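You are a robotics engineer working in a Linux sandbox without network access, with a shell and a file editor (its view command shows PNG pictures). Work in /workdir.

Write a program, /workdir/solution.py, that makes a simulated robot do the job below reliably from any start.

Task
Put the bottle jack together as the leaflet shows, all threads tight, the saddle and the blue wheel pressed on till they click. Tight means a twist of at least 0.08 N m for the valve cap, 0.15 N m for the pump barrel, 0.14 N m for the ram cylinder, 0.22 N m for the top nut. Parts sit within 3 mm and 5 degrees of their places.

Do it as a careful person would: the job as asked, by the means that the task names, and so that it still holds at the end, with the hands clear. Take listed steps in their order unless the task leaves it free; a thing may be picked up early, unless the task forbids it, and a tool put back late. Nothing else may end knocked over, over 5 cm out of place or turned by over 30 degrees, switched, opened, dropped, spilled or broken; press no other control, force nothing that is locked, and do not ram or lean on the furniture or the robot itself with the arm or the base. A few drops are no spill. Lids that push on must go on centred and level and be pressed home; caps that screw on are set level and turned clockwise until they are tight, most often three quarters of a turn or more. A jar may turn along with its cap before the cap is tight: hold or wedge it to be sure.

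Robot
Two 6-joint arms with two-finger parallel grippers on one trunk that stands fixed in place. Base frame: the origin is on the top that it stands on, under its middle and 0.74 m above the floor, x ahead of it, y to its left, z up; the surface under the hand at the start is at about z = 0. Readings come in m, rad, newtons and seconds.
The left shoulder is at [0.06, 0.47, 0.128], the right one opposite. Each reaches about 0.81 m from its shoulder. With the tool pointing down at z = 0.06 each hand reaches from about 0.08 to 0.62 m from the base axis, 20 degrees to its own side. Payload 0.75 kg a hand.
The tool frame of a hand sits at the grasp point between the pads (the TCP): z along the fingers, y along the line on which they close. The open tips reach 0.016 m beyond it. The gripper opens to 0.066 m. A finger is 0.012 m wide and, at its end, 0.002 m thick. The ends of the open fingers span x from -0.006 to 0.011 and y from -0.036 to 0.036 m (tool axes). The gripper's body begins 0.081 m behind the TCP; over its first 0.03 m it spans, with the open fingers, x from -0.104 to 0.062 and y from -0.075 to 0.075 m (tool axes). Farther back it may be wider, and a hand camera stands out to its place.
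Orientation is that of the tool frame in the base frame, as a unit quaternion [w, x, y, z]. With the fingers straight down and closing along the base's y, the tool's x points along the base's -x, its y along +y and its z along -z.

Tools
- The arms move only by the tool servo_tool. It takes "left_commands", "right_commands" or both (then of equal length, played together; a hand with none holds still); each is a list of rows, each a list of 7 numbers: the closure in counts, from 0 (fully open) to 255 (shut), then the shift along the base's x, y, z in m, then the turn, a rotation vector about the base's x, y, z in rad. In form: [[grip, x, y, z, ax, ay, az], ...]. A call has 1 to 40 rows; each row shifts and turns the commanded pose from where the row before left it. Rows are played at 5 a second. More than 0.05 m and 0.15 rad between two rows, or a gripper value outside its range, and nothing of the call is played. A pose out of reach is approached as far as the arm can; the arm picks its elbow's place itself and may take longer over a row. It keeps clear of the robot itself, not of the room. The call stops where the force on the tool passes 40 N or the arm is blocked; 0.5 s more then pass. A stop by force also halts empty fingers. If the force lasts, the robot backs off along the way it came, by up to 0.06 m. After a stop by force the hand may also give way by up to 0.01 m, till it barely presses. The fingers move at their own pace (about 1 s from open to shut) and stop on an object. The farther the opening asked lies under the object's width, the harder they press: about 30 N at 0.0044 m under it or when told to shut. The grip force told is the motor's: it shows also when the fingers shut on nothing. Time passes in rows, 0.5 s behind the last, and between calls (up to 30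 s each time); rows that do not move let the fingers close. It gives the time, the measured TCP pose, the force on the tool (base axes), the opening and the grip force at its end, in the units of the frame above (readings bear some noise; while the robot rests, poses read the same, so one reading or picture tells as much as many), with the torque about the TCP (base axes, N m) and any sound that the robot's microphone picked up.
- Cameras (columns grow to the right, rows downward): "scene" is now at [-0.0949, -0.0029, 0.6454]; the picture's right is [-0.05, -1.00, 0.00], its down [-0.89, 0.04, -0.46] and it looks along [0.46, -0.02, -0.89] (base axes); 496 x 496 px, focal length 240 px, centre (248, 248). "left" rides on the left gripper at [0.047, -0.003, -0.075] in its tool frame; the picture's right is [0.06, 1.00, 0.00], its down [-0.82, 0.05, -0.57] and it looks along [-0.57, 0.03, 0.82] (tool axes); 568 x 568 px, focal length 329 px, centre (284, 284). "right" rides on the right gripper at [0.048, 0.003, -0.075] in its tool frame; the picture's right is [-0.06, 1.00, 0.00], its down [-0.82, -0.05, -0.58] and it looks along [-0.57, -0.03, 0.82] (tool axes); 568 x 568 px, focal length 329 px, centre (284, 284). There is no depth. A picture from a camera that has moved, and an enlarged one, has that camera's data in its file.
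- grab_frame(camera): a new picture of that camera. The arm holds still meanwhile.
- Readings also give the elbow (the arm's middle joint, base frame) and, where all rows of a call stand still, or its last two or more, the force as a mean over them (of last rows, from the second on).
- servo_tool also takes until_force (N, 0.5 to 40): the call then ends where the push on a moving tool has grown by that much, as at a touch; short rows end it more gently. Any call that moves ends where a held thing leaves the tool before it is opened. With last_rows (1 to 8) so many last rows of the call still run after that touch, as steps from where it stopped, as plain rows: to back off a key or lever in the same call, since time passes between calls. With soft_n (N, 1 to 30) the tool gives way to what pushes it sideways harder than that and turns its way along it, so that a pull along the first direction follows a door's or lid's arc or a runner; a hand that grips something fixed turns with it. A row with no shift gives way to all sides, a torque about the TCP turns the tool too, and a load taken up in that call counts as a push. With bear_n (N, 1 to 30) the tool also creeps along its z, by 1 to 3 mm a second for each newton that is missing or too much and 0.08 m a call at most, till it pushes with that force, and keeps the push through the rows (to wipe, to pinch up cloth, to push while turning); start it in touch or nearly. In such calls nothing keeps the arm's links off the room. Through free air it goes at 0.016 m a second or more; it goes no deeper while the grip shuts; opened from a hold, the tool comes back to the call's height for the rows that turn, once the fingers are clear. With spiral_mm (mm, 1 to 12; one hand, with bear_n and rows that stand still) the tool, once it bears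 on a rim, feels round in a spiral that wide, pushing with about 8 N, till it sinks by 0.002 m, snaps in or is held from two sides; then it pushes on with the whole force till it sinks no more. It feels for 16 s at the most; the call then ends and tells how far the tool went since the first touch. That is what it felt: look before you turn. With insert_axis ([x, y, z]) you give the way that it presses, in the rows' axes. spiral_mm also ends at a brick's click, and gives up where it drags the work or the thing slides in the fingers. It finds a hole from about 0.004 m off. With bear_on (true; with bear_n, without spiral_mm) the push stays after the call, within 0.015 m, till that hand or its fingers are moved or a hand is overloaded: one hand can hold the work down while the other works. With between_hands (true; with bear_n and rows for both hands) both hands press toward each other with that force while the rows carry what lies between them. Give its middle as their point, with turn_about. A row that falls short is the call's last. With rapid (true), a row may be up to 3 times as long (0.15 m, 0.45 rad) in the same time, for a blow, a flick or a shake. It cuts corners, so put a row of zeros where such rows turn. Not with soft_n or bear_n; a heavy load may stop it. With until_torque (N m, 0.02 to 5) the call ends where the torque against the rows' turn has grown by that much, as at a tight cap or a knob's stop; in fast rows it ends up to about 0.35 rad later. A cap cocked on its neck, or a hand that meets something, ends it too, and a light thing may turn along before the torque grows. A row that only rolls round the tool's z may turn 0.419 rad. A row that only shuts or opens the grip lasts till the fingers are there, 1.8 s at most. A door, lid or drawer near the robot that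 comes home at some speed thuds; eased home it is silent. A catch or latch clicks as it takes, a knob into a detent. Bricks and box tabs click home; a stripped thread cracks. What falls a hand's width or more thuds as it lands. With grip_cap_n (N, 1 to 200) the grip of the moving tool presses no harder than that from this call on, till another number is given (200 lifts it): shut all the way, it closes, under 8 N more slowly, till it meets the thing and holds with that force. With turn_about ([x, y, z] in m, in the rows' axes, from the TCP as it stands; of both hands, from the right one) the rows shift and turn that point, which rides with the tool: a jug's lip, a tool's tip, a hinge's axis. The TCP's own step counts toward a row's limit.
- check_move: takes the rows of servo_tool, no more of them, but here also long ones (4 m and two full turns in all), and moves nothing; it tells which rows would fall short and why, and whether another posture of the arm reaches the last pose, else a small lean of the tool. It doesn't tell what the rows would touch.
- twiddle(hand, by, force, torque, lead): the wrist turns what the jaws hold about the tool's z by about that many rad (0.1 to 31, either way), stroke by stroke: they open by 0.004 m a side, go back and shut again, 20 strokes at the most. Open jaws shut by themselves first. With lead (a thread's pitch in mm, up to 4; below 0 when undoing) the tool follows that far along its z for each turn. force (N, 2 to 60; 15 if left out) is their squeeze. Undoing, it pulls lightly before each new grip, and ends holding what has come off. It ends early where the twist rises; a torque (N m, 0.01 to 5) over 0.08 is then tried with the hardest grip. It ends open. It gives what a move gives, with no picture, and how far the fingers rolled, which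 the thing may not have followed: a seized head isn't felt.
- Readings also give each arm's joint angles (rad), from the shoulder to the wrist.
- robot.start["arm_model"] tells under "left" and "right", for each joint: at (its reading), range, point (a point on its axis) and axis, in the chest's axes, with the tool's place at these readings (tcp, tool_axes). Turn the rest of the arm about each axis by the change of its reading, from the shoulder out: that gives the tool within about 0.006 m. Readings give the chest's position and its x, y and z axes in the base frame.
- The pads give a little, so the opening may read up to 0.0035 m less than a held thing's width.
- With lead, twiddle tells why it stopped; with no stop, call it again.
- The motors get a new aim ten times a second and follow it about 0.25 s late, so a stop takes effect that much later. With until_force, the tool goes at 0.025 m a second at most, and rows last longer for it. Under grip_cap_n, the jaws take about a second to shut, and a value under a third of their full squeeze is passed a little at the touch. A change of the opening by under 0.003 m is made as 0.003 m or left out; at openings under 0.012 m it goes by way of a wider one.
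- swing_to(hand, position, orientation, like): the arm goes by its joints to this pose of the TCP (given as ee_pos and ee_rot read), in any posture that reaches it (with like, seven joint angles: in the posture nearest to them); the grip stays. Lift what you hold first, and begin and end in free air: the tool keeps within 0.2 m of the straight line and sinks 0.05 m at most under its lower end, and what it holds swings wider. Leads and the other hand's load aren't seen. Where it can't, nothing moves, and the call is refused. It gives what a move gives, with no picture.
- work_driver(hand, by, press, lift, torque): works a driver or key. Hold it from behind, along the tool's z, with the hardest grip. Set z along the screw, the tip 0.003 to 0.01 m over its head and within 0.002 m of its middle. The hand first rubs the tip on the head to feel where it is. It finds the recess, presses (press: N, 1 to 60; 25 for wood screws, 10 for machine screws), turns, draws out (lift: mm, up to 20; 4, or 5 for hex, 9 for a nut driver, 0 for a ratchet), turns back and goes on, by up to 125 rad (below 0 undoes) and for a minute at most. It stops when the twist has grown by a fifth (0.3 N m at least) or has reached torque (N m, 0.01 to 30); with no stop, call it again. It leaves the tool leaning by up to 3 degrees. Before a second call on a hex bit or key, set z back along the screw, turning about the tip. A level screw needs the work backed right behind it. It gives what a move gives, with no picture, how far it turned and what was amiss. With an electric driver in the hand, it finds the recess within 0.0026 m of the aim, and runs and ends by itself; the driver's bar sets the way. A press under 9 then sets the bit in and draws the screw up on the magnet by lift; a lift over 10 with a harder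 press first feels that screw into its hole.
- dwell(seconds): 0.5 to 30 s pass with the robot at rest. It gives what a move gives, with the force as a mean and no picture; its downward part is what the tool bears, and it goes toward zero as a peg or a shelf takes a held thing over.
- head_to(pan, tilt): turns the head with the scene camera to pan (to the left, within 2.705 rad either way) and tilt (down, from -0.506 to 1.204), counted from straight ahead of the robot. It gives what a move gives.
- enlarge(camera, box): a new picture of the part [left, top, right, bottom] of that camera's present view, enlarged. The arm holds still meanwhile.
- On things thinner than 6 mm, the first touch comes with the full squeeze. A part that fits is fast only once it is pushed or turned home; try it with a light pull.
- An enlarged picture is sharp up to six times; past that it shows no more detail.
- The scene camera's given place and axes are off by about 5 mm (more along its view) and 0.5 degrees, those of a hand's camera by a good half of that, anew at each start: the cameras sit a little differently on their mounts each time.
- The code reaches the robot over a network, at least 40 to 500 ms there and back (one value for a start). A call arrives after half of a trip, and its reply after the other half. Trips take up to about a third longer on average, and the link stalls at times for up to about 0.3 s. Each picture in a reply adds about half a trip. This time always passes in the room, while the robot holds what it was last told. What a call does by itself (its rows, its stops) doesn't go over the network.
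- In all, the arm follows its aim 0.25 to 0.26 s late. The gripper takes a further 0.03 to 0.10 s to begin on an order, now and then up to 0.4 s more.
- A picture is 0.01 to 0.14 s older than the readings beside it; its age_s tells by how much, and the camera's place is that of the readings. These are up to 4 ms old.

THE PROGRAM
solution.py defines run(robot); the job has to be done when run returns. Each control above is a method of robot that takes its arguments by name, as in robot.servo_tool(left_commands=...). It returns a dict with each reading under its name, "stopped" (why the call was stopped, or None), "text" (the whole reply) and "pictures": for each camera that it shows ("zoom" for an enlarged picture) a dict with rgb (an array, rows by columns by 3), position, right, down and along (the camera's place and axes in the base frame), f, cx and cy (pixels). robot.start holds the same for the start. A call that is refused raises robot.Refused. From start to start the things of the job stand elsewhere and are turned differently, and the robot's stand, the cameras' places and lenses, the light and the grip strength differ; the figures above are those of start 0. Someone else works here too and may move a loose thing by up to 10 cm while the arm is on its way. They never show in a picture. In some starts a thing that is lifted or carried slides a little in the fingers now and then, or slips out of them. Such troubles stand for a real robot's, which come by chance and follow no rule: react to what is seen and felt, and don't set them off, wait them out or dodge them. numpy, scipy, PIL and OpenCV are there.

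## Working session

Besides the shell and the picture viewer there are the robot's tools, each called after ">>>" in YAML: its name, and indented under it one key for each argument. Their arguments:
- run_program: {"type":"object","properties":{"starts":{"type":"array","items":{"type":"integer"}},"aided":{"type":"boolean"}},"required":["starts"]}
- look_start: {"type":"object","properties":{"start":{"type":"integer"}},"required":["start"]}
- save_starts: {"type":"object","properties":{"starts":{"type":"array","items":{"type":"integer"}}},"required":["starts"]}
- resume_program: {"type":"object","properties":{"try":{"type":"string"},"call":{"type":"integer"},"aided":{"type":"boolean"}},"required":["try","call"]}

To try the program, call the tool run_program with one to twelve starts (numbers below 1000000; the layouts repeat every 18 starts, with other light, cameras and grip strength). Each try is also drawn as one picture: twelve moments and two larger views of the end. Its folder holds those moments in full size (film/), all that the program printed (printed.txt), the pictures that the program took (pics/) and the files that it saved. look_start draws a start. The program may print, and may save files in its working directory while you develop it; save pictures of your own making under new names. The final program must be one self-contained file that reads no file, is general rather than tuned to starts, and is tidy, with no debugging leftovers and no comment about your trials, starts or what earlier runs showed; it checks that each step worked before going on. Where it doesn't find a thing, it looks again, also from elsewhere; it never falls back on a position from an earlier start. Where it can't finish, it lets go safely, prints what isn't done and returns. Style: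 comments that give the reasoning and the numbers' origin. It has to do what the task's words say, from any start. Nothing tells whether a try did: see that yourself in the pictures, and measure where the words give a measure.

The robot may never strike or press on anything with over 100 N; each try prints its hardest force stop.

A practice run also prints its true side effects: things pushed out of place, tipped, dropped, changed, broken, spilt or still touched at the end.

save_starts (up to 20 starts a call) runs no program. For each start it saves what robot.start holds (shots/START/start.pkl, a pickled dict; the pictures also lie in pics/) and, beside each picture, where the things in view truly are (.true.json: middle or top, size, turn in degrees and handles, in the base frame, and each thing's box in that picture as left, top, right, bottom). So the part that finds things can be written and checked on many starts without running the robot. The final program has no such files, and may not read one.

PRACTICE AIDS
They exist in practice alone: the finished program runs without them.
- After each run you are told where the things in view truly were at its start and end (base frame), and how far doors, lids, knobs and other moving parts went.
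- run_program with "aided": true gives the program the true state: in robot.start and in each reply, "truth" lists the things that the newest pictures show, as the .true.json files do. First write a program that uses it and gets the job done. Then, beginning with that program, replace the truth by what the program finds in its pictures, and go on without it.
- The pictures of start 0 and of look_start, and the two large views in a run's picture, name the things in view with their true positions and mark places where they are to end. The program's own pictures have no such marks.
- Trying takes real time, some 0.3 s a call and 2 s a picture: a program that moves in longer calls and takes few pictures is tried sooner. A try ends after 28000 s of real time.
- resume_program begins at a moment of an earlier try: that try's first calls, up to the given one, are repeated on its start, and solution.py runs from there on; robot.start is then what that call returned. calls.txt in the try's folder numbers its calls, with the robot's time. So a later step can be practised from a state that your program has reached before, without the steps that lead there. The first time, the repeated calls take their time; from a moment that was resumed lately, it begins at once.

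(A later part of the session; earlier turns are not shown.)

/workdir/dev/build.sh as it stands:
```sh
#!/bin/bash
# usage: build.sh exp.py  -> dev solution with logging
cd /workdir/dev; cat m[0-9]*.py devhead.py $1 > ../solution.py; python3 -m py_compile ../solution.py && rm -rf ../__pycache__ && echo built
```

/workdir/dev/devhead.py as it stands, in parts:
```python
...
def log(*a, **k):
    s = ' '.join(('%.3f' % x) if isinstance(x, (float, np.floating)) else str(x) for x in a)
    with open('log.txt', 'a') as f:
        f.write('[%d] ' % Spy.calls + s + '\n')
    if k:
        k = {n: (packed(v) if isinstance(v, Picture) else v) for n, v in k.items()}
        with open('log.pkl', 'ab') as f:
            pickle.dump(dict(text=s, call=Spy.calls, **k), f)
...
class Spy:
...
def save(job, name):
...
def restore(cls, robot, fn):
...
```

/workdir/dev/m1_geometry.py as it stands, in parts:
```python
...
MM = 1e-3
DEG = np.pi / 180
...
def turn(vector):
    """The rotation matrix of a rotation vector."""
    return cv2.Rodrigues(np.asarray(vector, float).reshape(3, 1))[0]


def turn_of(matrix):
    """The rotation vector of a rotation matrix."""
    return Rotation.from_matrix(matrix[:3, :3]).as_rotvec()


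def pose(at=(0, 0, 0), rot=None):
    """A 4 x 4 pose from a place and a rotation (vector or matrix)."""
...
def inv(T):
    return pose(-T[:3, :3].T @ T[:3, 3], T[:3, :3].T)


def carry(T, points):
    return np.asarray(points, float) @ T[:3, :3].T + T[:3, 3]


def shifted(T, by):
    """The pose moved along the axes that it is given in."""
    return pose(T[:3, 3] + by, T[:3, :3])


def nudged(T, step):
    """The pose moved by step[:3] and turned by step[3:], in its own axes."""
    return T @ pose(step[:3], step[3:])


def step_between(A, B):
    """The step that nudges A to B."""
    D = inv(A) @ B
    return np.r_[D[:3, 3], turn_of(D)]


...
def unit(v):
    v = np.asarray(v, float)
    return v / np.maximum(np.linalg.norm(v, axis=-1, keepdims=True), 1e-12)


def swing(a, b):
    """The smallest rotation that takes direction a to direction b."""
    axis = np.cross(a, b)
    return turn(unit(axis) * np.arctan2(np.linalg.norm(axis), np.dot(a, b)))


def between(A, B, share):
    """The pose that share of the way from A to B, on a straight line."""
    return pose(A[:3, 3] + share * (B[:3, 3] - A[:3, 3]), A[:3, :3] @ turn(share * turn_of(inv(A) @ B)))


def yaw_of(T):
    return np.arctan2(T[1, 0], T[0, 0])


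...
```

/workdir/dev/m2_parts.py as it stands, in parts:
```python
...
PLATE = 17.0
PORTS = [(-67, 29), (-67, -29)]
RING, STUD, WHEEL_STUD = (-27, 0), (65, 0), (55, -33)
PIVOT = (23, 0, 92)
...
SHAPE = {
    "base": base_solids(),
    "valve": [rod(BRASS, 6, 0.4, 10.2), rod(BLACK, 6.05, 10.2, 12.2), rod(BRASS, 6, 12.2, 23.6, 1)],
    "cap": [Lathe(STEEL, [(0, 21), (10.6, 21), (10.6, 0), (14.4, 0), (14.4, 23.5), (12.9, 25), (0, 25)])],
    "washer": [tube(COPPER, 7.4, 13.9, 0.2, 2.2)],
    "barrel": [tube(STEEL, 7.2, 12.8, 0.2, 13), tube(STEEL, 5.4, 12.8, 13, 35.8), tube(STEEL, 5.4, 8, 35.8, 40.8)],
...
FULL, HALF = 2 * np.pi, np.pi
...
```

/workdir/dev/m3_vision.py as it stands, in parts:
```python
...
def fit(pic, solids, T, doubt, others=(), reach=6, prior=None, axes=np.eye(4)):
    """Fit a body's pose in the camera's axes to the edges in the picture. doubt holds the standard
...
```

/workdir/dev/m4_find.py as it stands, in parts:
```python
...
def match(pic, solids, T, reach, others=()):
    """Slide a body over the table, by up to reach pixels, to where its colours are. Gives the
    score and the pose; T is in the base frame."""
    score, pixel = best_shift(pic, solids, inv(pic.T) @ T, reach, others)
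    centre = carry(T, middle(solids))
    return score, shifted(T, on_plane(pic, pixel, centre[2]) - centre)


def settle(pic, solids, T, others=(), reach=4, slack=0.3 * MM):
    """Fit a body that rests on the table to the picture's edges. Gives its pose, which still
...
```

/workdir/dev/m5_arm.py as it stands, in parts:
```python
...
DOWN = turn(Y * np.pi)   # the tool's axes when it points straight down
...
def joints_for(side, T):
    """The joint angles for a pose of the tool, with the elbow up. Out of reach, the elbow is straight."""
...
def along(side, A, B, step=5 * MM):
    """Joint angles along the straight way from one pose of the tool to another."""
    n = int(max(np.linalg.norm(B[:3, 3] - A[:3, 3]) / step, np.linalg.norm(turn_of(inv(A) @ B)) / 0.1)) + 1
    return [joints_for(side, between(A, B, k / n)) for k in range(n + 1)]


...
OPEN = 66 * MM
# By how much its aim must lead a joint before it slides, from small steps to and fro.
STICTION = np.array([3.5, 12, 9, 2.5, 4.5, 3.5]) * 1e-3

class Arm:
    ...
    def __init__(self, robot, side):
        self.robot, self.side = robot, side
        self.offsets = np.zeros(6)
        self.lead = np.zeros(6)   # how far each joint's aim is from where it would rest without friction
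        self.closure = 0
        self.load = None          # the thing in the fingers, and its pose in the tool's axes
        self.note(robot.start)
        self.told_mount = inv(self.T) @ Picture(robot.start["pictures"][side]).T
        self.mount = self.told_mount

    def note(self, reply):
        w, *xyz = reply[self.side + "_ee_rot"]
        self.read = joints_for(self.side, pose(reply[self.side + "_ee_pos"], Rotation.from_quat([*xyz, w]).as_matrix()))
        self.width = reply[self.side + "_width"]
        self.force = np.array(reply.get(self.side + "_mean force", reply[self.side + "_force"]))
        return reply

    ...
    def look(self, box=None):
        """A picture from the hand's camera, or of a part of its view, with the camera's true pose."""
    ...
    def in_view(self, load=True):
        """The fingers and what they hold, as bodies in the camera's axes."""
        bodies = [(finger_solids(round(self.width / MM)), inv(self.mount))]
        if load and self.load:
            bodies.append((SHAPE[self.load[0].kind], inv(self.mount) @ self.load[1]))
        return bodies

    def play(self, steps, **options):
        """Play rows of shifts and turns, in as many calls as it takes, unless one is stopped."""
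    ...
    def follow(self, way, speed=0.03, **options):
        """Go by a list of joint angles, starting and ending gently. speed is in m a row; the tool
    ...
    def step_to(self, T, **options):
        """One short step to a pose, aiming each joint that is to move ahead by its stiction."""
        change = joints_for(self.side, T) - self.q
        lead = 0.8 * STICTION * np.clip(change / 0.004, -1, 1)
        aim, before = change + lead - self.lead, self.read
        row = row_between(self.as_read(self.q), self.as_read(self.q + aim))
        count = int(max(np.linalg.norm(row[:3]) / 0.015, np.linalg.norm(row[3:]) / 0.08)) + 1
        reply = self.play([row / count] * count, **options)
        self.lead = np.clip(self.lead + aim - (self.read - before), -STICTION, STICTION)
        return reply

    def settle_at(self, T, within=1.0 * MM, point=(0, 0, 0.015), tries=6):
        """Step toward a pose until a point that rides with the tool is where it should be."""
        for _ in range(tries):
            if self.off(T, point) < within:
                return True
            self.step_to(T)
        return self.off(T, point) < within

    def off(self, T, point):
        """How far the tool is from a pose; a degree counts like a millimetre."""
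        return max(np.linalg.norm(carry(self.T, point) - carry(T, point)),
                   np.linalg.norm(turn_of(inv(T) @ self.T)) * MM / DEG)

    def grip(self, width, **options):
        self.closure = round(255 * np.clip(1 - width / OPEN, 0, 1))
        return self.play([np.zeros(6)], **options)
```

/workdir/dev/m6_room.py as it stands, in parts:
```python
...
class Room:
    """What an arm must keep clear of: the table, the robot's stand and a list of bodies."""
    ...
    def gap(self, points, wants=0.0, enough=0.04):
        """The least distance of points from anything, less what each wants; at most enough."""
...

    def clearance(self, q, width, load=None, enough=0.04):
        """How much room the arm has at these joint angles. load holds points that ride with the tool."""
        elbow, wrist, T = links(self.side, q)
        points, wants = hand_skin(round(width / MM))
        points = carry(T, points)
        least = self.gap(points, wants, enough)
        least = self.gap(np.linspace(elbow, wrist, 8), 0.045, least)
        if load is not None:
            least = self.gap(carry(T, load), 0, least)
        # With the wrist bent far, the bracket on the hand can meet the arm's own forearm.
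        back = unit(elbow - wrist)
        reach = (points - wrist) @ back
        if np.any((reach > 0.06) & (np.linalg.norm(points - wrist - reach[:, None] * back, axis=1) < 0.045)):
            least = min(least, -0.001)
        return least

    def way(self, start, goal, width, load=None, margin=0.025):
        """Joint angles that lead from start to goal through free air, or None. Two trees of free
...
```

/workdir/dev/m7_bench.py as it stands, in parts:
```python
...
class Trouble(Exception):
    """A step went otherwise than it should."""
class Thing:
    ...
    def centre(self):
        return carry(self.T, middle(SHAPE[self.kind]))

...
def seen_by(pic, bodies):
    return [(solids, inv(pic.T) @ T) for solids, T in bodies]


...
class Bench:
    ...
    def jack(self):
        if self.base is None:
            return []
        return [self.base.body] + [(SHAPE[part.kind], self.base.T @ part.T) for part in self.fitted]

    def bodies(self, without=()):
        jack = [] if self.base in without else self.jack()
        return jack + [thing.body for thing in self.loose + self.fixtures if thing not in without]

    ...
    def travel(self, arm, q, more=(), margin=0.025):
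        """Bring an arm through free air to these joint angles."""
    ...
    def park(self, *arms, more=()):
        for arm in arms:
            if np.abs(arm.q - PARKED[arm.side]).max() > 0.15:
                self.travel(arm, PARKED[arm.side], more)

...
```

```bash
cd /workdir/dev; export OMP_NUM_THREADS=1; python3 - <<'EOF'
s=open('m5_arm.py').read()
s=s.replace('''        self.lead = np.clip(self.lead + aim - (self.read - before), -STICTION, STICTION)
        return reply
''','''        lead = self.lead + aim - (self.read - before)
        self.lead = np.clip(lead, -STICTION, STICTION)
        self.strain = self.strain + lead - self.lead
        return reply

    def relax(self):
        """Take back the aim that steps have built up against something in the way."""
        self.follow([self.q - self.strain - self.lead], speed=0.015)
        self.lead, self.strain = np.zeros(6), np.zeros(6)
''').replace('''        self.closure = 0
''','''        self.strain = np.zeros(6)   # and how much farther it has got ahead in short steps
        self.closure = 0
''')
s=s.replace("STICTION = np.array([3.5, 12, 9, 2.5, 4.5, 3.5])","STICTION = np.array([3.5, 12, 9, 2.5, 4.5, 2.5])")
open('m5_arm.py','w').write(s)
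EOF
cat > x_drag.py <<'EOF'

def run(robot):
    robot = Spy(robot)
    b = restore(Bench, robot, '/workdir/runs/011_start3/state_cal.pkl')
    arm = b.arms['left']; arm.note(robot.start); arm.strain = np.zeros(6)
    def base():
        for t in arm.robot.grab_frame(camera='scene')['truth']:
            if t['name'] == 'jack base': return t['centre'], t['yaw'], t['tilt']
    B = b.base.T
    T = B @ pose((0.022, 0, 0.050), turn(Z * np.pi) @ DOWN)
    T = nudged(T, [-0.003, 0, 0, 0, 0, 0])
    b.travel(arm, joints_for('left', shifted(T, Z * 0.09)))
    arm.grip(0.05)
    arm.settle_at(shifted(T, Z * 0.08), 1.5 * MM); arm.follow(along('left', arm.T, shifted(T, Z * 0.01))); arm.settle_at(T)
    arm.grip(0); log('width', arm.width * 1e3, arm.q)
    arm.strain = np.zeros(6)
    arm.play([[0, 0, 0.008, 0, 0, 0]]); log('up', arm.force)
    A = arm.T
    for name, d, yaw in (('radial', [-0.02, 0.04, 0], 0), ('tangent', [-0.04, -0.02, 0], 0), ('out', [0.04, -0.02, 0], 0), ('turn', [0.02, 0.03, 0], 0.3)):
        G = pose(A[:3, 3] + d, turn(Z * yaw) @ A[:3, :3]); n = np.linalg.norm(d)
        for k in range(16):
            done = (arm.T - A)[:3, 3] @ unit(d) / n
            if done > 0.95: break
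            W = between(A, G, min(1, max(done, 0) + 0.01 / n))
            r = arm.step_to(W)
            log(name, done, (arm.T - A)[:3, 3] * 1e3, turn_of(arm.T[:3, :3] @ A[:3, :3].T) / DEG, arm.force, r['left_moment'], arm.strain * 1e3, arm.width * 1e3, r['stopped'] and r['stopped'][:60])
        log('base', base()); A = pose([*arm.T[:2, 3], A[2, 3]], G[:3, :3])
    arm.relax(); log('relaxed', (arm.T - A)[:3, 3] * 1e3, arm.force)
    arm.play([[0, 0, -0.008, 0, 0, 0]]); log('down', arm.force)
    arm.grip(0.05); log('open', (arm.T - A)[:3, 3] * 1e3, base())
    arm.follow(along('left', arm.T, shifted(arm.T, Z * 0.09)))
EOF
./build.sh x_drag.py
```

```text
built
```

>>> resume_program:
  try: "011_start3"
  call: 41
  aided: true

```text
start 3: the program ran to its end; ended at 148 s after 46 calls; force stops 0; side effects: none; picture: runs/013_start3/film.png
truly, at the start (base frame, m): jack base middle [0.279, 0.058, 0.051], turned -90.0 degrees; check valve middle [0.366, 0.176, 0.012], turned -30.0 degrees; copper washer middle [0.428, 0.322, 0.017], turned -96.0 degrees; return spring middle [0.36, -0.166, 0.01], turned -20.0 degrees; pump plunger middle [0.474, 0.128, 0.021], turned -127.0 degrees; tank seal middle [0.461, 0.458, 0.019], turned -96.0 degrees; tank seal middle [0.452, 0.378, 0.019], turned -96.0 degrees; jack ram middle [0.52, -0.152, 0.073], turned -67.0 degrees; oil tank middle [0.351, 0.475, 0.045], turned -175.0 degrees; pump lever middle [0.332, -0.095, 0.009], turned -26.0 degrees; pivot pin middle [0.462, 0.024, 0.01], turned 169.0 degrees; jack handle middle [0.338, -0.255, 0.011], turned 33.0 degrees; valve cap middle [0.312, 0.394, 0.013], turned 166.0 degrees; valve cap middle [0.265, 0.199, 0.013], turned 84.0 degrees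; pump barrel middle [0.449, -0.07, 0.013], turned -138.0 degrees; ram cylinder middle [0.118, 0.239, 0.015], turned 104.0 degrees
truly, at the end (base frame, m): jack base middle [0.279, 0.088, 0.051], turned -72.0 degrees; check valve middle [0.366, 0.176, 0.012], turned -30.0 degrees; check valve middle [0.191, 0.435, 0.012], turned -42.0 degrees; copper washer middle [0.428, 0.322, 0.017], turned -96.0 degrees; return spring middle [0.36, -0.166, 0.01], turned -20.0 degrees; tank seal middle [0.461, 0.458, 0.019], turned -96.0 degrees; tank seal middle [0.452, 0.378, 0.019], turned -96.0 degrees; jack ram middle [0.52, -0.152, 0.073], turned -67.0 degrees; oil tank middle [0.351, 0.475, 0.045], turned -175.0 degrees; pump lever middle [0.332, -0.095, 0.009], turned -26.0 degrees; jack handle middle [0.338, -0.255, 0.011], turned 33.0 degrees; valve cap middle [0.312, 0.394, 0.013], turned 166.0 degrees; valve cap middle [0.265, 0.201, 0.013], turned 85.0 degrees; pump barrel middle [0.449, -0.07, 0.013], turned -138.0 degrees; ram cylinder middle [0.118, 0.239, 0.015], turned 104.0 degrees; top nut middle [0.214, 0.294, 0.013], turned -81.0 degrees
```

```bash
cd /workdir; cat runs/013_start3/log.txt | sed 's/  */ /g' | cut -c1-190
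```

```text
[54] width 29.200 [-1.09 0.53 1.41 0. 1.2 -2.68]
[55] up [ 0.1 0.9 -10.7]
[56] radial 0.000 [-2.6 5.19 -0.1 ] [-0.41 0.08 -0.16] [ 5.2 -13.8 -1.9] [0.13, -0.12, -0.06] [ 0. -7.43 14.66 2.36 -0.08 -3.86] 29.600 None
[57] radial 0.130 [-6.43 13.38 0.22] [-0.16 -0. 0.16] [ 5.9 -12.1 -3.4] [-0.35, -0.02, -0.05] [ 0. -7.43 15.62 3.27 -0.08 -3.86] 29.600 None
[58] radial 0.332 [-11.28 22.16 -0.06] [-0.08 0.08 0.24] [ 6.4 -12.6 -3.6] [-0.12, -0.13, -0.06] [ 0. -7.43 15.62 3.6 -0.08 -2.77] 29.600 None
[59] radial 0.556 [-16.13 31.43 0.06] [ 0.08 0.08 -0. ] [ 5.3 -11.9 -3.9] [-0.14, -0.18, -0.09] [ 0. -7.43 15.62 3.6 -1.06 -2.77] 29.600 None
[60] radial 0.790 [-20.88 40.81 0.28] [ 0.08 0.09 -0.17] [ 5.9 -11.7 -4.4] [-0.07, -0.21, -0.05] [ 0. -7.43 15.62 3.6 -1.45 -2.77] 29.600 None
[61] base ([0.257, 0.099, 0.051], -91.0, 0)
[62] tangent 0.000 [-0.81 1. 0.28] [ 0.08 -0.08 0.16] [ 7.7 -6.9 -4.1] [-0.28, 0.13, -0.19] [-20.74 -7.43 15.62 3.6 -1.45 -19.9 ] 29.600 None
[63] tangent 0.006 [-1.99 0.88 0.49] [ 0.41 -0.09 0.8 ] [ 5.8 1.5 -4.9] [-0.27, 0.1, -0.19] [-38.41 -7.43 15.38 -0.29 -2.24 -21.43] 29.600 None
[64] tangent 0.031 [-8.6 -1.58 0.7 ] [ 0.66 -0.18 0.48] [ 3.7 3.6 -10.3] [0.02, -0.01, -0.16] [-40.98 -7.43 15.38 -8.33 -10.95 -17.08] 29.600 None
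[65] tangent 0.188 [-16.87 -5.97 0.89] [ 0.5 -0.03 0.16] [ 3. 8.4 -0.1] [0.07, -0.08, -0.15] [-40.98 -7.43 15.38 -12.26 -18.92 -16.36] 29.600 None
[66] tangent 0.397 [-23.43 -11.45 0.67] [ 0.02 -0.04 0.16] [ 3.9 6. -2.6] [0.16, 0.03, -0.17] [-43.77 -7.43 15.38 -12.61 -19.25 -16.36] 29.600 None
[67] tangent 0.583 [-30.6 -16.33 0.85] [-0.38 -0.14 0.32] [ 4.8 5.7 -0.6] [0.26, 0.16, -0.1] [-46.62 -7.43 15.38 -12.61 -18.18 -16.36] 29.600 None
[68] tangent 0.775 [-40.24 -21.03 0.86] [-0.22 -0.32 0.24] [ 4.6 5.6 -0.7] [0.09, 0.12, -0.22] [-46.62 -7.43 15.38 -14.15 -15.61 -11.69] 29.600 None
[69] base ([0.214, 0.078, 0.051], -91.0, 0)
[70] out 0.000 [-2.68 -6.26 0.87] [0.19 0.41 0.16] [-2.2 12.6 -0.8] [-0.1, -0.58, 0.07] [-24.06 -4.25 11.12 -12.12 -15.61 11.08] 29.600 None
[71] out 0.009 [-1.85 -8.46 0.86] [ 0.02 0.58 -0.16] [-6.4 10.9 0.8] [0.03, -0.23, 0.14] [ -2.53 -4.25 11.12 -2.13 -21.59 25.53] 29.600 None
[72] out 0.048 [ 1.86 -10.63 1.15] [-0.22 0.51 -0.81] [-7.8 9.7 1.6] [0.17, 0.11, 0.2] [ 15.44 -4.25 11.12 8.07 -26.35 25.53] 29.600 None
[73] out 0.143 [ 8.66 -12.86 0.83] [-0.39 0.19 -0.81] [-8.3 6.5 -0.2] [0.03, 0.0, 0.22] [ 29.25 -4.25 11.12 13.76 -26.35 25.53] 29.600 None
[74] out 0.302 [ 17.94 -14.97 0.72] [-0.39 0.2 -0.81] [-8. 5.9 -1. ] [-0.14, -0.26, 0.25] [ 36.04 -4.25 11.12 19.63 -26.35 20.76] 29.600 None
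[75] out 0.509 [ 29.62 -16.66 0.72] [ 0.01 -0.04 -0.16] [-8.5 5.9 -0.1] [-0.07, 0.03, 0.18] [ 36.75 -4.25 11.12 19.63 -26.35 20.76] 29.600 None
[76] out 0.759 [ 41.94 -20.86 0.61] [0.09 0.05 0.24] [-8.7 7.2 -0.1] [-0.02, 0.13, 0.19] [ 36.75 -4.25 11.12 19.63 -27.51 20.76] 29.600 None
[77] base ([0.26, 0.058, 0.051], -90.0, 0)
[78] turn 0.000 [8.73 0.9 0.47] [-0.79 -0.38 2.92] [ -0.7 -11. -0.7] [0.25, 0.51, -0.17] [ 37.18 -17. 36.9 19.63 -27.51 -9.67] 29.600 None
[79] turn 0.155 [11.14 10.16 -0.51] [-0.7 -0.49 6.56] [ 1. -12.5 0. ] [-0.01, 0.43, -0.27] [ 37.18 -17.5 38.22 18.03 -20.39 -23.65] 29.600 None
[80] turn 0.406 [15.82 20.82 -1.07] [ 0.13 -0.38 11.68] [ 0.7 -11.5 -0.7] [-0.38, 0.22, -0.32] [ 37.18 -18.54 38.33 10.93 -19.38 -23.65] 29.600 None
[81] turn 0.724 [21.91 29.99 -1.14] [ 0.47 -0.27 17.14] [ 0.2 -11.3 -2.8] [-0.05, 0.13, -0.4] [ 37.18 -24.34 46. 3.54 -25.86 -23.65] 29.600 None
[82] base ([0.277, 0.087, 0.051], -73.0, 0)
[83] relaxed [ 3.95 2.52 -0.79] [-5.8 11.1 -3.5]
[84] down [-5. 10.8 3.8]
[86] open [ 2.59 -5.09 -0.76] ([0.279, 0.088, 0.051], -72.0, 0)
```

```bash
cd /workdir/dev; export OMP_NUM_THREADS=1
cat > m8_plan.py <<'EOF'


# ---------------------------------------------------------------- where to take hold

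PAD = np.array([2, 0, 10]) * MM   # the middle of the pads' flat ends, in the tool's axes

# For each kind: its width between the fingers and the places along its axis at which it may be taken,
# in mm, the best first. They leave the fingertips clear of what the part goes into.
HOLDS = {
    "valve": (12, [22.5, 13]), "cap": (28.1, [15]), "washer": (27, [5, 7.2]), "barrel": (25, [29, 22]),
    "seal": (53, [5.5, 7.2]), "cylinder": (30.7, [100, 70]), "ram": (22, [126, 90]), "tank": (49, [72, 50]),
    "nut": (46.2, [14]), "wheel": (24, [11.5]), "saddle": (31, [10.5]), "spring": (22, [14.5, 10]),
    "plunger": (25, [40]), "lever": (15.8, [52]), "pin": (20, [46]), "handle": (22, [95]),
}
SCREWED = {"cap": 0.08, "barrel": 0.15, "cylinder": 0.14, "nut": 0.22}   # N m, from the task
SPARE = 9 * MM   # how far each finger opens beyond a part


class Seat:
    """A part's place in the base's axes. It comes from the side that way points to, and starts to
    go in depth before it; from clear before it on, the hand is free to go any way."""

    def __init__(self, kind, at, depth, clear=0, axis=Z, way=None):
        self.kind, self.T = kind, pose(np.array(at) * MM, swing(Z, axis))
        self.depth, self.clear = depth * MM, max(depth, clear) * MM
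        self.way = axis if way is None else way


# The leaflet's steps 2 to 17.
STEPS = [
    *(Seat("valve", (*port, 17), 13.7) for port in PORTS),
    *(Seat("cap", (*port, 22), 8.7, 19) for port in PORTS),
    Seat("washer", (*STUD, PLATE), 12.8),
    Seat("barrel", (*STUD, 19.5), 10.3),
    Seat("seal", (*RING, PLATE), 11.2),
    Seat("cylinder", (*RING, PLATE), 11.2),
    Seat("ram", (*RING, PLATE), 115),
    Seat("tank", (*RING, 22), 30, 141),
    Seat("seal", (*RING, 106.5), 5, 57),
    Seat("nut", (*RING, 111.5), 20.5, 52),
    Seat("wheel", (*WHEEL_STUD, 21.3), 10.4),
    Seat("saddle", (*RING, 153.5), 9.5),
    Seat("spring", (*STUD, 55.5), 5),
    Seat("plunger", (*STUD, 40), 20.5, 36),
    Seat("lever", (14, 0, 92), 17.5, axis=X, way=Z),
    Seat("pin", (PIVOT[0], 19.5, PIVOT[2]), 34, axis=-Y),
    Seat("handle", (85, 0, 92), 36, axis=X),
]


def hold_on(station, lean, roll):
    """The tool's pose in a part's axes. With no lean it comes from the part's far end."""
    return pose((0, 0, station * MM), turn(Z * roll) @ DOWN @ turn(Y * lean)) @ pose(-PAD)


def rolls(kind):
    return np.arange(0, FULL, {"nut": FULL / 6, "lever": HALF}.get(kind, 15 * DEG))


def ways_to_hold(kind):
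    return [(station, lean * DEG) for station in HOLDS[kind][1] for lean in range(-165, 181, 15)]


class Site:
    """A pose at which a part lies, or is to be set, and how well each arm can hold it there."""

    def __init__(self, bench, thing, T, seat=None):
        self.bench, self.kind, self.T, self.seat = bench, thing.kind, T, seat
        self.rooms = {arm: Room(arm.side, bench.bodies(without=[thing])) for arm in bench.arms.values()}
        self.known = {}

    def stations(self, tool):
        """The poses that the tool passes, from the hold on outward."""
        if self.seat is not None:
            out = self.bench.base.T[:3, :3] @ self.seat.way
            return [shifted(tool, out * d) for d in (0, self.seat.depth, self.seat.clear + 0.015)]
        return [tool, nudged(tool, [0, 0, -0.03, 0, 0, 0]), nudged(tool, [0, 0, -0.07, 0, 0, 0]), shifted(tool, Z * 0.04)]

    def cost(self, arm, tool, bound=np.inf):
        """How awkward it is to hold the part here with the tool at that pose; infinite if it can't be."""
        tilt = np.arccos(np.clip(-tool[2, 2], -1, 1))
        if abs(tool[2, 1]) > 0.1 or tilt > 70 * DEG or (self.seat and self.kind in SCREWED and tilt > 5 * DEG):
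            return np.inf
        way = np.array([joints_for(arm.side, T) for T in self.stations(tool)])
        spare = min(map(leeway, way))
        cost = tilt ** 2 + 0.03 * abs(way[0][5]) + 3 * max(0, 0.15 - spare)
        if spare < 0 or cost > bound or np.ptp(way, axis=0).max() > 1.5:
            return np.inf
        width = min(OPEN, HOLDS[self.kind][0] * MM + 2 * SPARE)
        # The fingertips come close to things by design. What counts is the room for the rest.
        room = min(self.rooms[arm].clearance(q, width, enough=0.012, tips=False) for q in way)
        if room < 1.5 * MM or self.rooms[arm].clearance(way[0], width, enough=0) < -(1.5 * MM if self.seat else 0):
            return np.inf
        return cost + 0.5 * (1 - room / 0.012) ** 2

    def best(self, arm, hold):
        """The least cost of a hold over the rolls about the part's axis, and the tool's pose for it."""
        if (arm, hold) not in self.known:
            best = np.inf, None
            for roll in rolls(self.kind):
                tool = self.T @ hold_on(*hold, roll)
                cost = self.cost(arm, tool, best[0])
                if cost < best[0]:
                    best = cost, tool
            self.known[arm, hold] = best
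        return self.known[arm, hold]


def best_move(start, goal):
    """The easiest way to take a part from one site to another: (cost, arm, hold)."""
    best = np.inf, None, None
    for arm in start.rooms:
        for hold in ways_to_hold(start.kind):
            cost = 0.2 * HOLDS[start.kind][1].index(hold[0]) + start.best(arm, hold)[0]
            if cost < best[0]:
                cost += goal.best(arm, hold)[0]
                if cost < best[0]:
                    best = cost, arm, hold
    return best
EOF
python3 - <<'EOF'
s=open('m6_room.py').read()
s=s.replace('''    def clearance(self, q, width, load=None, enough=0.04):''','''    def clearance(self, q, width, load=None, enough=0.04, tips=True):''')
s=s.replace('''        points = carry(T, points)
        least = self.gap(points, wants, enough)''','''        if not tips:
            points, wants = points[points[:, 2] < 0], wants[points[:, 2] < 0]
        points = carry(T, points)
        least = self.gap(points, wants, enough)''')
open('m6_room.py','w').write(s)
s=open('m5_arm.py').read()
a=s.index('        lead = self.lead + aim'); b=s.index('    def settle_at')
s=s[:a]+'''        self.lead = np.clip(self.lead + aim - (self.read - before), -STICTION, STICTION)
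        return reply

'''+s[b:]
s=s.replace('''        self.strain = np.zeros(6)   # and how much farther it has got ahead in short steps
''','')
open('m5_arm.py','w').write(s)
EOF
cat > t_plan.py <<'EOF'
from lib import *
class R: start=pickle.load(open(f'../shots/3/start.pkl','rb'))
b=restore(Bench,R,'../runs/011_start3/state_cal.pkl')
for t in b.loose:
    if t.kind=='saddle': t.kind='cap'
    elif t.kind=='cap' and t.centre[1]<.1: t.kind='saddle'
for seat in STEPS:
    t=[t for t in b.loose if t.kind==seat.kind][0]; t0=time.time()
    A=Site(b,t,t.T); G=Site(b,t,b.base.T@seat.T,seat)
    c,arm,hold=best_move(A,G)
    print(seat.kind,round(c,2),arm and (arm.side,hold[0],round(hold[1]/DEG),round(A.best(arm,hold)[0],2),round(G.best(arm,hold)[0],2)),round(time.time()-t0,1),'goal',[(a.side,min((round(G.best(a,h)[0],2),round(h[1]/DEG)) for h in ways_to_hold(t.kind))) for a in b.arms.values()])
    b.loose.remove(t); b.fitted.append(Thing(t.kind,seat.T))
EOF
python3 t_plan.py | sed 's/np.float64//g'
```

```text
valve 0.15 ('left', 22.5, 15, (0.07), (0.09)) 1.0 goal [('left', ((0.0), 0)), ('right', ((0.62), -30))]
valve 0.0 ('left', 22.5, 0, (0.0), (0.0)) 1.3 goal [('left', ((0.0), 0)), ('right', ((0.37), 30))]
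cap 0.03 ('left', 15, 0, (0.02), (0.0)) 0.5 goal [('left', ((0.0), 0)), ('right', (inf, -165))]
cap 0.01 ('left', 15, 0, (0.0), (0.01)) 0.7 goal [('left', ((0.01), 0)), ('right', (inf, -165))]
washer 0.55 ('left', 7.2, 0, (0.0), (0.34)) 1.8 goal [('left', ((0.34), 0)), ('right', ((0.12), -15))]
barrel inf None 0.1 goal [('left', ((0.02), 0)), ('right', ((0.03), 0))]
seal 0.04 ('left', 5.5, 0, (0.0), (0.03)) 1.1 goal [('left', ((0.03), 0)), ('right', (inf, -165))]
cylinder inf None 0.1 goal [('left', ((0.0), 0)), ('right', (inf, -165))]
ram 0.9 ('right', 90, -30, (0.28), (0.42)) 0.5 goal [('left', ((0.0), 0)), ('right', ((0.42), -30))]
tank 0.01 ('left', 72, 0, (0.0), (0.01)) 0.4 goal [('left', ((0.01), 0)), ('right', ((0.29), -30))]
seal 0.0 ('left', 5.5, 0, (0.0), (0.0)) 0.5 goal [('left', ((0.0), 0)), ('right', ((0.28), -30))]
nut 0.03 ('left', 14, 0, (0.01), (0.02)) 0.1 goal [('left', ((0.02), 0)), ('right', (inf, -165))]
wheel 0.21 ('right', 11.5, 15, (0.07), (0.14)) 0.9 goal [('left', ((0.12), 15)), ('right', ((0.14), 15))]
saddle 0.04 ('left', 10.5, 0, (0.04), (0.0)) 2.1 goal [('left', ((0.0), 0)), ('right', ((0.28), -30))]
spring 0.11 ('right', 14.5, 0, (0.0), (0.11)) 1.6 goal [('left', ((0.04), 0)), ('right', ((0.08), -15))]
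plunger 0.02 ('left', 40, 0, (0.0), (0.01)) 0.7 goal [('left', ((0.01), 0)), ('right', ((0.03), 0))]
lever 0.07 ('right', 52, 90, (0.05), (0.01)) 0.2 goal [('left', ((0.01), -90)), ('right', ((0.01), 90))]
pin 0.96 ('left', 46, 60, (0.31), (0.64)) 0.1 goal [('left', ((0.64), 60)), ('right', ((0.64), 60))]
handle 0.08 ('right', 95, -90, (0.0), (0.08)) 0.1 goal [('left', (inf, -165)), ('right', ((0.02), 90))]
```

```bash
cd /workdir/dev; export OMP_NUM_THREADS=1; python3 - <<'EOF'
s=open('m8_plan.py').read()
s=s.replace('''        if room < 1.5 * MM or self.rooms[arm].clearance(way[0], width, enough=0) < -(1.5 * MM if self.seat else 0):
            return np.inf''','''        tips = min(self.rooms[arm].clearance(way[0], w, enough=0) for w in (width, HOLDS[self.kind][0] * MM))
        if room < 1.5 * MM or tips < (-1.5 * MM if self.seat else 0):
            return np.inf''')
open('m8_plan.py','w').write(s)
EOF
cat > m9_job.py <<'EOF'


# ---------------------------------------------------------------- the job

class Job(Bench):

    def other(self, arm):
        return next(other for other in self.arms.values() if other is not arm)

    def refind(self, arm, pic, thing, reach=0.025):
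        """Correct a loose thing's pose from a hand's picture; gives the score."""
        solids = SHAPE[thing.kind]
        others = seen_by(pic, self.bodies(without=[thing])) + arm.in_view()
        far = np.linalg.norm(thing.centre - pic.T[:3, 3])
        T = match(pic, solids, thing.T, reach * pic.f / far, others)[1]
        for reach in (12, 5):
            T, score = settle(pic, solids, T, others, reach)
        log("refind", thing.kind, score, (T - thing.T)[:3, 3] * 1e3, pic=pic, kind=thing.kind, T=T, others=arm.in_view() and arm.width)
        if score > 0.6:
            thing.T = T
        return score

    def pick(self, thing, arm, tool):
        width = HOLDS[thing.kind][0] * MM
        hold = inv(thing.T) @ tool
        self.park(self.other(arm))
        arm.open_to(width + 2 * SPARE)
        self.travel(arm, joints_for(arm.side, nudged(tool, [0, 0, -0.07, 0, 0, 0])))
        if self.refind(arm, arm.look(), thing) < 0.6:
            raise Trouble("the %s is not where it was" % thing.kind)
        tool = thing.T @ hold
        near = nudged(tool, [0, 0, -0.025, 0, 0, 0])
        arm.follow(along(arm.side, arm.T, near), speed=0.015)
        arm.settle_at(near, 2.5 * MM)
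        arm.settle_at(tool, 0.8 * MM)
        log("at hold", step_between(tool, arm.T) * 1e3)
        arm.grip(0)
        log("gripped", arm.width * 1e3, step_between(tool, arm.T) * 1e3)
        if abs(arm.width - width) > 3.5 * MM:
            raise Trouble("the fingers did not close on the %s" % thing.kind)
        held = inv(arm.T) @ thing.T
        # The fingers have brought it into the middle between them.
        arm.load = thing, shifted(held, -Y * carry(held, carry(hold, PAD))[1])
        self.loose.remove(thing)
        arm.follow(along(arm.side, arm.T, shifted(arm.T, Z * 0.045)), speed=0.012)

    def check_load(self, arm, pic):
        thing, held = arm.load
        doubt = [2 * MM, 0.7 * MM, 2 * MM, 1 * DEG, 4 * DEG, 1 * DEG]
        T = prior = inv(arm.mount) @ held
        for reach in (12, 5):
            T, share, _ = fit(pic, SHAPE[thing.kind], T, doubt, arm.in_view(load=False), reach, prior, inv(held) @ pose(PAD))
        seen = arm.mount @ T
        log("load", thing.kind, share, step_between(pose(PAD), seen @ inv(held) @ pose(PAD)) * 1e3, arm.width * 1e3, pic=pic, kind=thing.kind, Tc=T, mount=arm.mount, width=arm.width)
        arm.load = thing, seen
        return share

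    def check_base(self, arm, pic):
        others = seen_by(pic, self.jack()[1:] + [t.body for t in self.loose]) + arm.in_view()
        T = prior = inv(pic.T) @ self.base.T
        for reach in (12, 5):
            T, share, _ = fit(pic, SHAPE["base"], T, [4 * MM, 4 * MM, 1.5 * MM, 0.3 * DEG, 0.3 * DEG, 2 * DEG], others, reach, prior)
        seen = pic.T @ T
        log("base", share, step_between(self.base.T, seen) * 1e3, Tc=T)
        if share > 0.45:
            self.base.T = pose([*seen[:2, 3], 0], Z * yaw_of(seen))
        return seen

    def aim(self, arm, S, tool):
        """The tool's pose that puts its load at S, turned about the load's axis so as to be like tool."""
        thing, held = arm.load
        spin = yaw_of(inv(S) @ tool @ held)
        if thing.kind == "lever":
            spin = np.round(spin / HALF) * HALF
        return S @ pose(rot=Z * spin) @ inv(held)

    def bring(self, arm, seat, tool):
        """Bring the load to just before its seat. Gives the tool's pose with it seated, and the way out."""
        thing, _ = arm.load
        out = self.base.T[:3, :3] @ seat.way
        self.travel(arm, joints_for(arm.side, shifted(self.aim(arm, self.base.T @ seat.T, tool), out * (seat.clear + 0.02))))
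        for back in (seat.clear + 0.006, seat.depth + 0.003):
            pic = arm.look()
            self.check_load(arm, pic)
            tool = self.aim(arm, self.check_base(arm, pic) @ seat.T, tool)
            goal = shifted(tool, out * back)
            arm.follow(along(arm.side, arm.T, shifted(goal, out * 0.004)), speed=0.012) if arm.off(goal, PAD) > 0.03 else None
            tip = arm.load[1][:3, 3]
            arm.settle_at(goal, 0.6 * MM, tip)
            log("before", back * 1e3, (carry(arm.T, tip) - carry(goal, tip)) * 1e3, turn_of(inv(goal) @ arm.T) / DEG)
        return tool, out
EOF
python3 - <<'EOF'
s=open('m5_arm.py').read()
s=s.replace('''    def grip(self, width, **options):
        self.closure = round(255 * np.clip(1 - width / OPEN, 0, 1))
''','''    def open_to(self, width):
        """Set the opening for the rows to come."""
        self.closure = round(255 * np.clip(1 - width / OPEN, 0, 1))

    def grip(self, width, **options):
        self.open_to(width)
''')
open('m5_arm.py','w').write(s)
s=open('devhead.py').read()
s+='''
def truth_of(job, name):
    t = job.robot.grab_frame(camera='scene').get('truth', [])
    B = [x for x in t if x['name'] == 'jack base']
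    if not B: return None
    B = pose([*B[0]['centre'][:2], 0], Z * B[0]['yaw'] * DEG)
    return [((carry(inv(B), x['centre']) * 1e3).round().tolist(), x['tilt'], x['yaw']) for x in t if name in x['name']]
def state(arm, tool, out, r=None):
    tip = arm.load[1][:3, 3]; d = carry(arm.T, tip) - carry(tool, tip)
    return 'left %.1f side %s tilt %s F %s w %.1f %s' % (d @ out * 1e3, (d - out * (d @ out)) * 1e3, turn_of(inv(tool) @ arm.T) / DEG, arm.force, arm.width * 1e3,
        '' if r is None else ' | '.join(l for l in r['text'].split('\\n') if not l.startswith(('chest', 'head', 'left', 'right', 'clock'))))
'''
open('devhead.py','w').write(s)
EOF
cat > x_step.py <<'EOF'

def fetch(b, seat):
    t = [t for t in b.loose if t.kind == seat.kind][0]
    A = Site(b, t, t.T); G = Site(b, t, b.base.T @ seat.T, seat)
    c, arm, hold = best_move(A, G)
    log('plan', seat.kind, c, arm.side, hold)
    b.pick(t, arm, A.best(arm, hold)[1])
    return t, arm, *b.bring(arm, seat, G.best(arm, hold)[1])
def leave(b, arm, t, seat, out):
    arm.grip(arm.width + 0.012); arm.load = None
    t.T = seat.T; b.fitted.append(t)
    arm.follow(along(arm.side, arm.T, nudged(arm.T, [0, 0, -0.06, 0, 0, 0])), speed=0.015)
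    log('after', truth_of(b, t.kind), pic=arm.look())

def run(robot):
    robot = Spy(robot)
    b = restore(Job, robot, '/workdir/runs/011_start3/state_cal.pkl')
    for t in b.loose:
        if t.kind == 'saddle': t.kind = 'cap'
        elif t.kind == 'cap' and t.centre[1] < .1: t.kind = 'saddle'
    b.fixtures.append(Thing('rack', pose((.4481, .3828, 0), Z * -96 * DEG)))
    Z6 = np.zeros(6)
    for n, seat in enumerate(STEPS[:4]):
        t, arm, tool, out = fetch(b, seat)
        r = arm.step_to(shifted(tool, out * (seat.depth - 0.003))); log('in', state(arm, tool, out, r))
        r = arm.play([Z6] * (3, 10)[n % 2], bear_n=5, insert_axis=list(map(float, -out))); log('bear', state(arm, tool, out, r), r['clock'])
        r = arm.play([Z6] * 3); log('rest', state(arm, tool, out, r), r['clock'])
        if n == 2:
            for k in range(3):
                r = arm.note(robot.twiddle(hand=arm.side, by=3.0, force=20, torque=0.15, lead=1.5)); log('twiddle', state(arm, tool, out, r), r['clock'], truth_of(b, 'cap'))
        if n == 3:
            for k in range(10):
                r = arm.play([[0, 0, 0, 0, 0, -0.2]] * 5, until_torque=0.15); log('turn', state(arm, tool, out, r), r['left_moment'], r['clock'])
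                if r['stopped']: break
                if k % 2:
                    arm.grip(0.036); arm.play([[0, 0, 0, 0, 0, 0.4]] * 5); arm.grip(0); log(truth_of(b, 'cap'))
        leave(b, arm, t, seat, out)
        save(b, str(n))
EOF
./build.sh x_step.py
```

```text
built
```

>>> resume_program:
  try: "011_start3"
  call: 41
  aided: true

```text
start 3: the program ran to its end; ended at 343 s after 155 calls; force stops 0; side effects: none; picture: runs/014_start3/film.png
truly, at the start (base frame, m): jack base middle [0.279, 0.058, 0.051], turned -90.0 degrees; check valve middle [0.366, 0.176, 0.012], turned -30.0 degrees; copper washer middle [0.428, 0.322, 0.017], turned -96.0 degrees; return spring middle [0.36, -0.166, 0.01], turned -20.0 degrees; pump plunger middle [0.474, 0.128, 0.021], turned -127.0 degrees; tank seal middle [0.461, 0.458, 0.019], turned -96.0 degrees; tank seal middle [0.452, 0.378, 0.019], turned -96.0 degrees; jack ram middle [0.52, -0.152, 0.073], turned -67.0 degrees; oil tank middle [0.351, 0.475, 0.045], turned -175.0 degrees; pump lever middle [0.332, -0.095, 0.009], turned -26.0 degrees; pivot pin middle [0.462, 0.024, 0.01], turned 169.0 degrees; jack handle middle [0.338, -0.255, 0.011], turned 33.0 degrees; valve cap middle [0.312, 0.394, 0.013], turned 166.0 degrees; valve cap middle [0.265, 0.199, 0.013], turned 84.0 degrees; pump barrel middle [0.449, -0.07, 0.013], turned -138.0 degrees; ram cylinder middle [0.118, 0.239, 0.015], turned 104.0 degrees
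truly, at the end (base frame, m): jack base middle [0.277, 0.066, 0.051], turned -92.0 degrees; return spring middle [0.36, -0.166, 0.01], turned -20.0 degrees; jack ram middle [0.52, -0.152, 0.073], turned -67.0 degrees; oil tank middle [0.351, 0.475, 0.045], turned -175.0 degrees; pump lever middle [0.332, -0.095, 0.009], turned -26.0 degrees; pivot pin middle [0.462, 0.024, 0.01], turned 169.0 degrees; jack handle middle [0.338, -0.255, 0.011], turned 33.0 degrees; valve cap middle [0.308, 0.132, 0.038], turned -75.0 degrees; valve cap middle [0.25, 0.134, 0.038], turned -64.0 degrees; pump barrel middle [0.449, -0.07, 0.013], turned -138.0 degrees; ram cylinder middle [0.118, 0.239, 0.015], turned 104.0 degrees; top nut middle [0.214, 0.294, 0.013], turned -81.0 degrees; jack saddle middle [0.177, 0.043, 0.008], turned -84.0 degrees; release wheel middle [0.444, -0.275, 0.009], turned 81.0 degrees; parts board middle [0.452, 0.376, 0.015], turned -96.0 degrees; leaflet middle [0.634, 0.1, 0.133], turned -90.0 degrees
```

```bash
cd /workdir; cat runs/014_start3/log.txt | sed 's/  */ /g' | cut -c1-420
```

```text
[41] plan valve 0.154 left (22.5, 0.2617993877991494)
[43] refind valve 0.890 [-8.24 -1.86 -0. ]
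[49] at hold [ 0.46 -0.32 0.39 -1.03 -0.42 -4.59]
[50] gripped 10.700 [ 0.14 0.87 0.52 0.23 -2.47 -0.14]
[53] load valve 0.647 [ 0.23 -0.64 0.45 2.17 11.24 0.68] 10.700
[53] base 0.684 [-0.14 -0.47 0.59 0.87 1.53 -0.41]
[59] before 19.700 [-0.51 0.15 -0.59] [0.06 0.01 0.05]
[60] load valve 0.646 [ 0.07 -0.03 -0.35 1.67 1.03 0.42] 10.700
[60] base 0.680 [-0.06 -0.1 0.47 0.77 0.86 0.11]
[64] before 16.700 [-0.08 0.48 0.03] [-0.01 -0.02 0.05]
[65] in left 12.1 side [-0.28 0.42 0. ] tilt [ 0.09 -0.28 -0.07] F [ 1.2 -1.8 1.6] w 10.7 
[66] bear left 4.4 side [-0.41 0.65 0. ] tilt [ 0.08 -0.28 0.05] F [ 0.63 -1.43 2.06] w 10.7 131.400
[67] rest left 4.0 side [-0.35 0.65 0. ] tilt [ 0.06 -0.39 0.04] F [ 1.33 -1.97 2.21] w 10.7 132.700
[71] after [([-118.0, 87.0, 12.0], 0, -30.0), ([-67.0, 29.0, 30.0], 0, -43.0), ([-336.0, 33.0, 13.0], 0, 166.0), ([-141.0, -14.0, 13.0], 0, 84.0)]
[71] saved 0
[71] plan valve 0.001 left (22.5, 0.0)
[73] refind valve 0.822 [-3.26 2.16 -0. ]
[76] at hold [-0.15 -0.37 -0.51 1.22 0.98 -4.12]
[77] gripped 10.400 [ 0.14 -0.24 0.68 1.22 0.98 -4.12]
[80] load valve 0.793 [ 0.15 -0.6 1.45 1.28 12.5 0.06] 10.400
[80] base 0.706 [ 0.23 0.2 0.41 -3.16 -1.44 -0.61]
[83] before 19.700 [0. 0.1 0.3] [0.03 0.01 0.07]
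[84] load valve 0.788 [-0.09 0.01 -0.03 -0.64 9.85 0. ] 10.400
[84] base 0.710 [ 0.04 -0.28 0.74 -5.42 -0.45 -0.77]
[85] before 16.700 [ 0.51 -0.29 -0.06] [ 0.03 -0.02 -0.13]
[86] in left 11.9 side [0.2 0.14 0. ] tilt [ 0.07 -0.17 -0.13] F [-3.4 1.9 5.6] w 10.4 
[87] bear left -0.9 side [ 0.22 -0.01 0. ] tilt [-0.01 0.14 -0.12] F [-0.62 0.33 5.82] w 10.4 158.000
[88] rest left -0.9 side [ 0.22 -0.01 0. ] tilt [-0.01 0.14 -0.12] F [-0.87 1.01 5.1 ] w 10.4 159.300
[92] after [([-67.0, -28.0, 30.0], 0, -44.0), ([-67.0, 29.0, 30.0], 0, -43.0), ([-336.0, 33.0, 13.0], 0, 166.0), ([-141.0, -14.0, 13.0], 0, 84.0)]
[92] saved 1
[92] plan cap 0.027 left (15, 0.0)
[94] refind cap 0.936 [-8.07 0.53 0. ]
[102] at hold [-0.82 -1.56 -0.44 6.28 -4.16 3.5 ]
[103] gripped 28.100 [-1.11 -1.25 -0.54 2.86 -7.15 -0.86]
[106] load cap 0.735 [-0.27 -0.59 0.72 -2.04 4.61 -0.42] 28.100
[106] base 0.715 [-0.42 0.17 0.13 0.55 2.77 0.88]
[112] before 25.000 [0.35 0.07 0.76] [-0.07 0.03 0.04]
[113] load cap 0.734 [ 0.05 0.02 -0.09 -2.59 0.97 0.04] 28.100
[113] base 0.706 [-0.02 0.05 0.06 -0.52 3.1 -0.21]
[119] before 11.700 [ 0.33 -0.29 0.66] [-0.11 -0.17 0.3 ]
[120] in left 6.1 side [-0.03 0.03 0. ] tilt [ 0.1 -0.03 -0.02] F [-0.6 -0.5 2.5] w 28.1 
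[121] bear left 4.8 side [-0.16 0.41 0. ] tilt [0.06 0.12 0.04] F [-0.38 0.83 8.04] w 28.1 197.700
[122] rest left 4.8 side [-0.16 0.4 0. ] tilt [ 0.06 0.12 -0.11] F [-0.79 1.16 10.83] w 28.1 198.900
[124] twiddle left 5.6 side [1.05 2.28 0. ] tilt [ 0.17 0.02 50.47] F [-0.48 0.85 1.03] w 65.9 fingers rolled: 3.002 | strokes: 3 220.600 [([-67.0, 29.0, 39.0], 0, -94.0), ([-141.0, -14.0, 13.0], 0, 84.0)]
[126] twiddle left 4.9 side [2.47 1.78 0. ] tilt [ 0.58 -0.12 102.28] F [-0.98 1.27 -0.58] w 44.4 fingers rolled: 3.002 | strokes: 3 238.800 [([-67.0, 30.0, 39.0], 0, 96.0), ([-141.0, -14.0, 13.0], 0, 84.0)]
[128] twiddle left 4.1 side [2.5 1.73 0. ] tilt [ 0.49 0.24 93.42] F [ 0.34 -0.33 0.13] w 44.0 fingers rolled: 3.002 | strokes: 3 262.300 [([-67.0, 29.0, 38.0], 0, -73.0), ([-141.0, -14.0, 13.0], 0, 84.0)]
[132] after [([-67.0, 29.0, 38.0], 0, -73.0), ([-141.0, -14.0, 13.0], 0, 84.0)]
[132] saved 2
[132] plan cap 0.011 left (15, 0.0)
[134] refind cap 0.904 [-7.39 -2.47 0. ]
[142] at hold [-0.49 0.04 -0.67 1.53 -4.48 3.12]
[143] gripped 27.800 [-0.28 0.12 -0.57 -0.38 -3.71 -3.96]
[146] load cap 0.593 [ 0.46 -0.54 -0.77 8.76 81.84 -0.13] 27.800
[146] base 0.671 [ 0.47 0.03 0.3 -3.94 0.45 -1.2 ]
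[152] before 25.000 [ 0.65 1.71 -0.96] [-0.36 0.28 -0.3 ]
[153] load cap 0.643 [-0.48 -0.02 1.93 1.26 17.65 -0.13] 27.800
[153] base 0.703 [-0.2 0.02 0.33 -5.06 0.54 -0.43]
[159] before 11.700 [ 1.13 -0.23 0.35] [-0.17 -0.3 -0.33]
[160] in left 6.7 side [-0.47 1.24 0. ] tilt [ 0.14 -0.06 0.32] F [-0.3 -0.8 1.8] w 27.8 
[161] bear left 3.4 side [-0.65 0.57 0. ] tilt [ 0.17 -0.21 0.16] F [-0.64 0.06 6.26] w 27.8 300.200
[162] rest left 3.4 side [-0.65 0.57 0. ] tilt [ 0.17 -0.21 0.16] F [-0.59 -0.64 5.3 ] w 27.8 301.400
[163] turn left 3.1 side [-0.77 0.89 0. ] tilt [ 6.54 -0.83 57.16] F [-3.2 1.7 3. ] w 27.8 [-0.2, -0.21, 0.04] 303.100
[164] turn left 2.8 side [-0.5 1.44 0. ] tilt [ 13.79 -0.95 113.4 ] F [-2.4 1.4 1.7] w 27.8 [-0.26, -0.13, 0.09] 304.800
[168] [([-66.0, 29.0, 38.0], 0, -73.0), ([-67.0, -29.0, 40.0], 0, -47.0)]
[169] turn left -4.4 side [-0.65 5.96 0. ] tilt [ 7.08 0.38 56.96] F [-1.4 2.7 -2.5] w 28.1 [-0.29, -0.35, 0.04] 310.500
[170] turn left -4.4 side [-0.03 5.65 0. ] tilt [ 14.85 -0.15 113.1 ] F [-0.8 2.2 -4.9] w 28.1 [-0.45, -0.15, 0.08] 312.200
[174] [([-67.0, 29.0, 38.0], 0, -73.0), ([-67.0, -29.0, 39.0], 0, -152.0)]
[175] turn left -4.9 side [-4.08 5.6 0. ] tilt [ 7.06 0.53 57.32] F [-3.2 2.4 -4.3] w 27.4 [-0.24, -0.44, 0.01] 318.300
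[176] turn left -4.8 side [-4.72 8.58 0. ] tilt [ 15.91 0.17 113.82] F [-6.3 9.4 -0.9] w 27.4 [-0.61, -0.13, 0.07] 320.000
[180] [([-67.0, 30.0, 38.0], 0, -74.0), ([-67.0, -28.0, 39.0], 0, 124.0)]
[181] turn left -4.5 side [-4.52 5.21 0. ] tilt [ 7.37 0.35 57.3 ] F [-4. 2.5 -2.2] w 27.4 [-0.24, -0.2, 0.03] 325.800
[182] turn left -4.4 side [-5.43 9.05 0. ] tilt [ 15.56 0.22 113.28] F [-7.8 11. 0. ] w 27.4 [-0.22, -0.01, 0.13] 327.400
[186] [([-67.0, 28.0, 38.0], 0, -74.0), ([-67.0, -30.0, 38.0], 0, 27.0)]
[187] turn left -5.0 side [-3.98 6.42 0. ] tilt [ 7.21 0.58 57.12] F [-3.5 2.3 -3.9] w 27.4 [-0.18, -0.37, 0.02] 333.100
[188] turn left -4.9 side [-5.01 9.8 0. ] tilt [ 15.61 0.04 113.15] F [-6.7 10.6 -0.8] w 27.4 [-0.29, -0.11, 0.06] 334.800
[192] [([-67.0, 29.0, 38.0], 0, -75.0), ([-67.0, -29.0, 38.0], 0, -65.0)]
[196] after [([-67.0, 29.0, 38.0], 0, -75.0), ([-67.0, -29.0, 38.0], 0, -64.0)]
[196] saved 3
```

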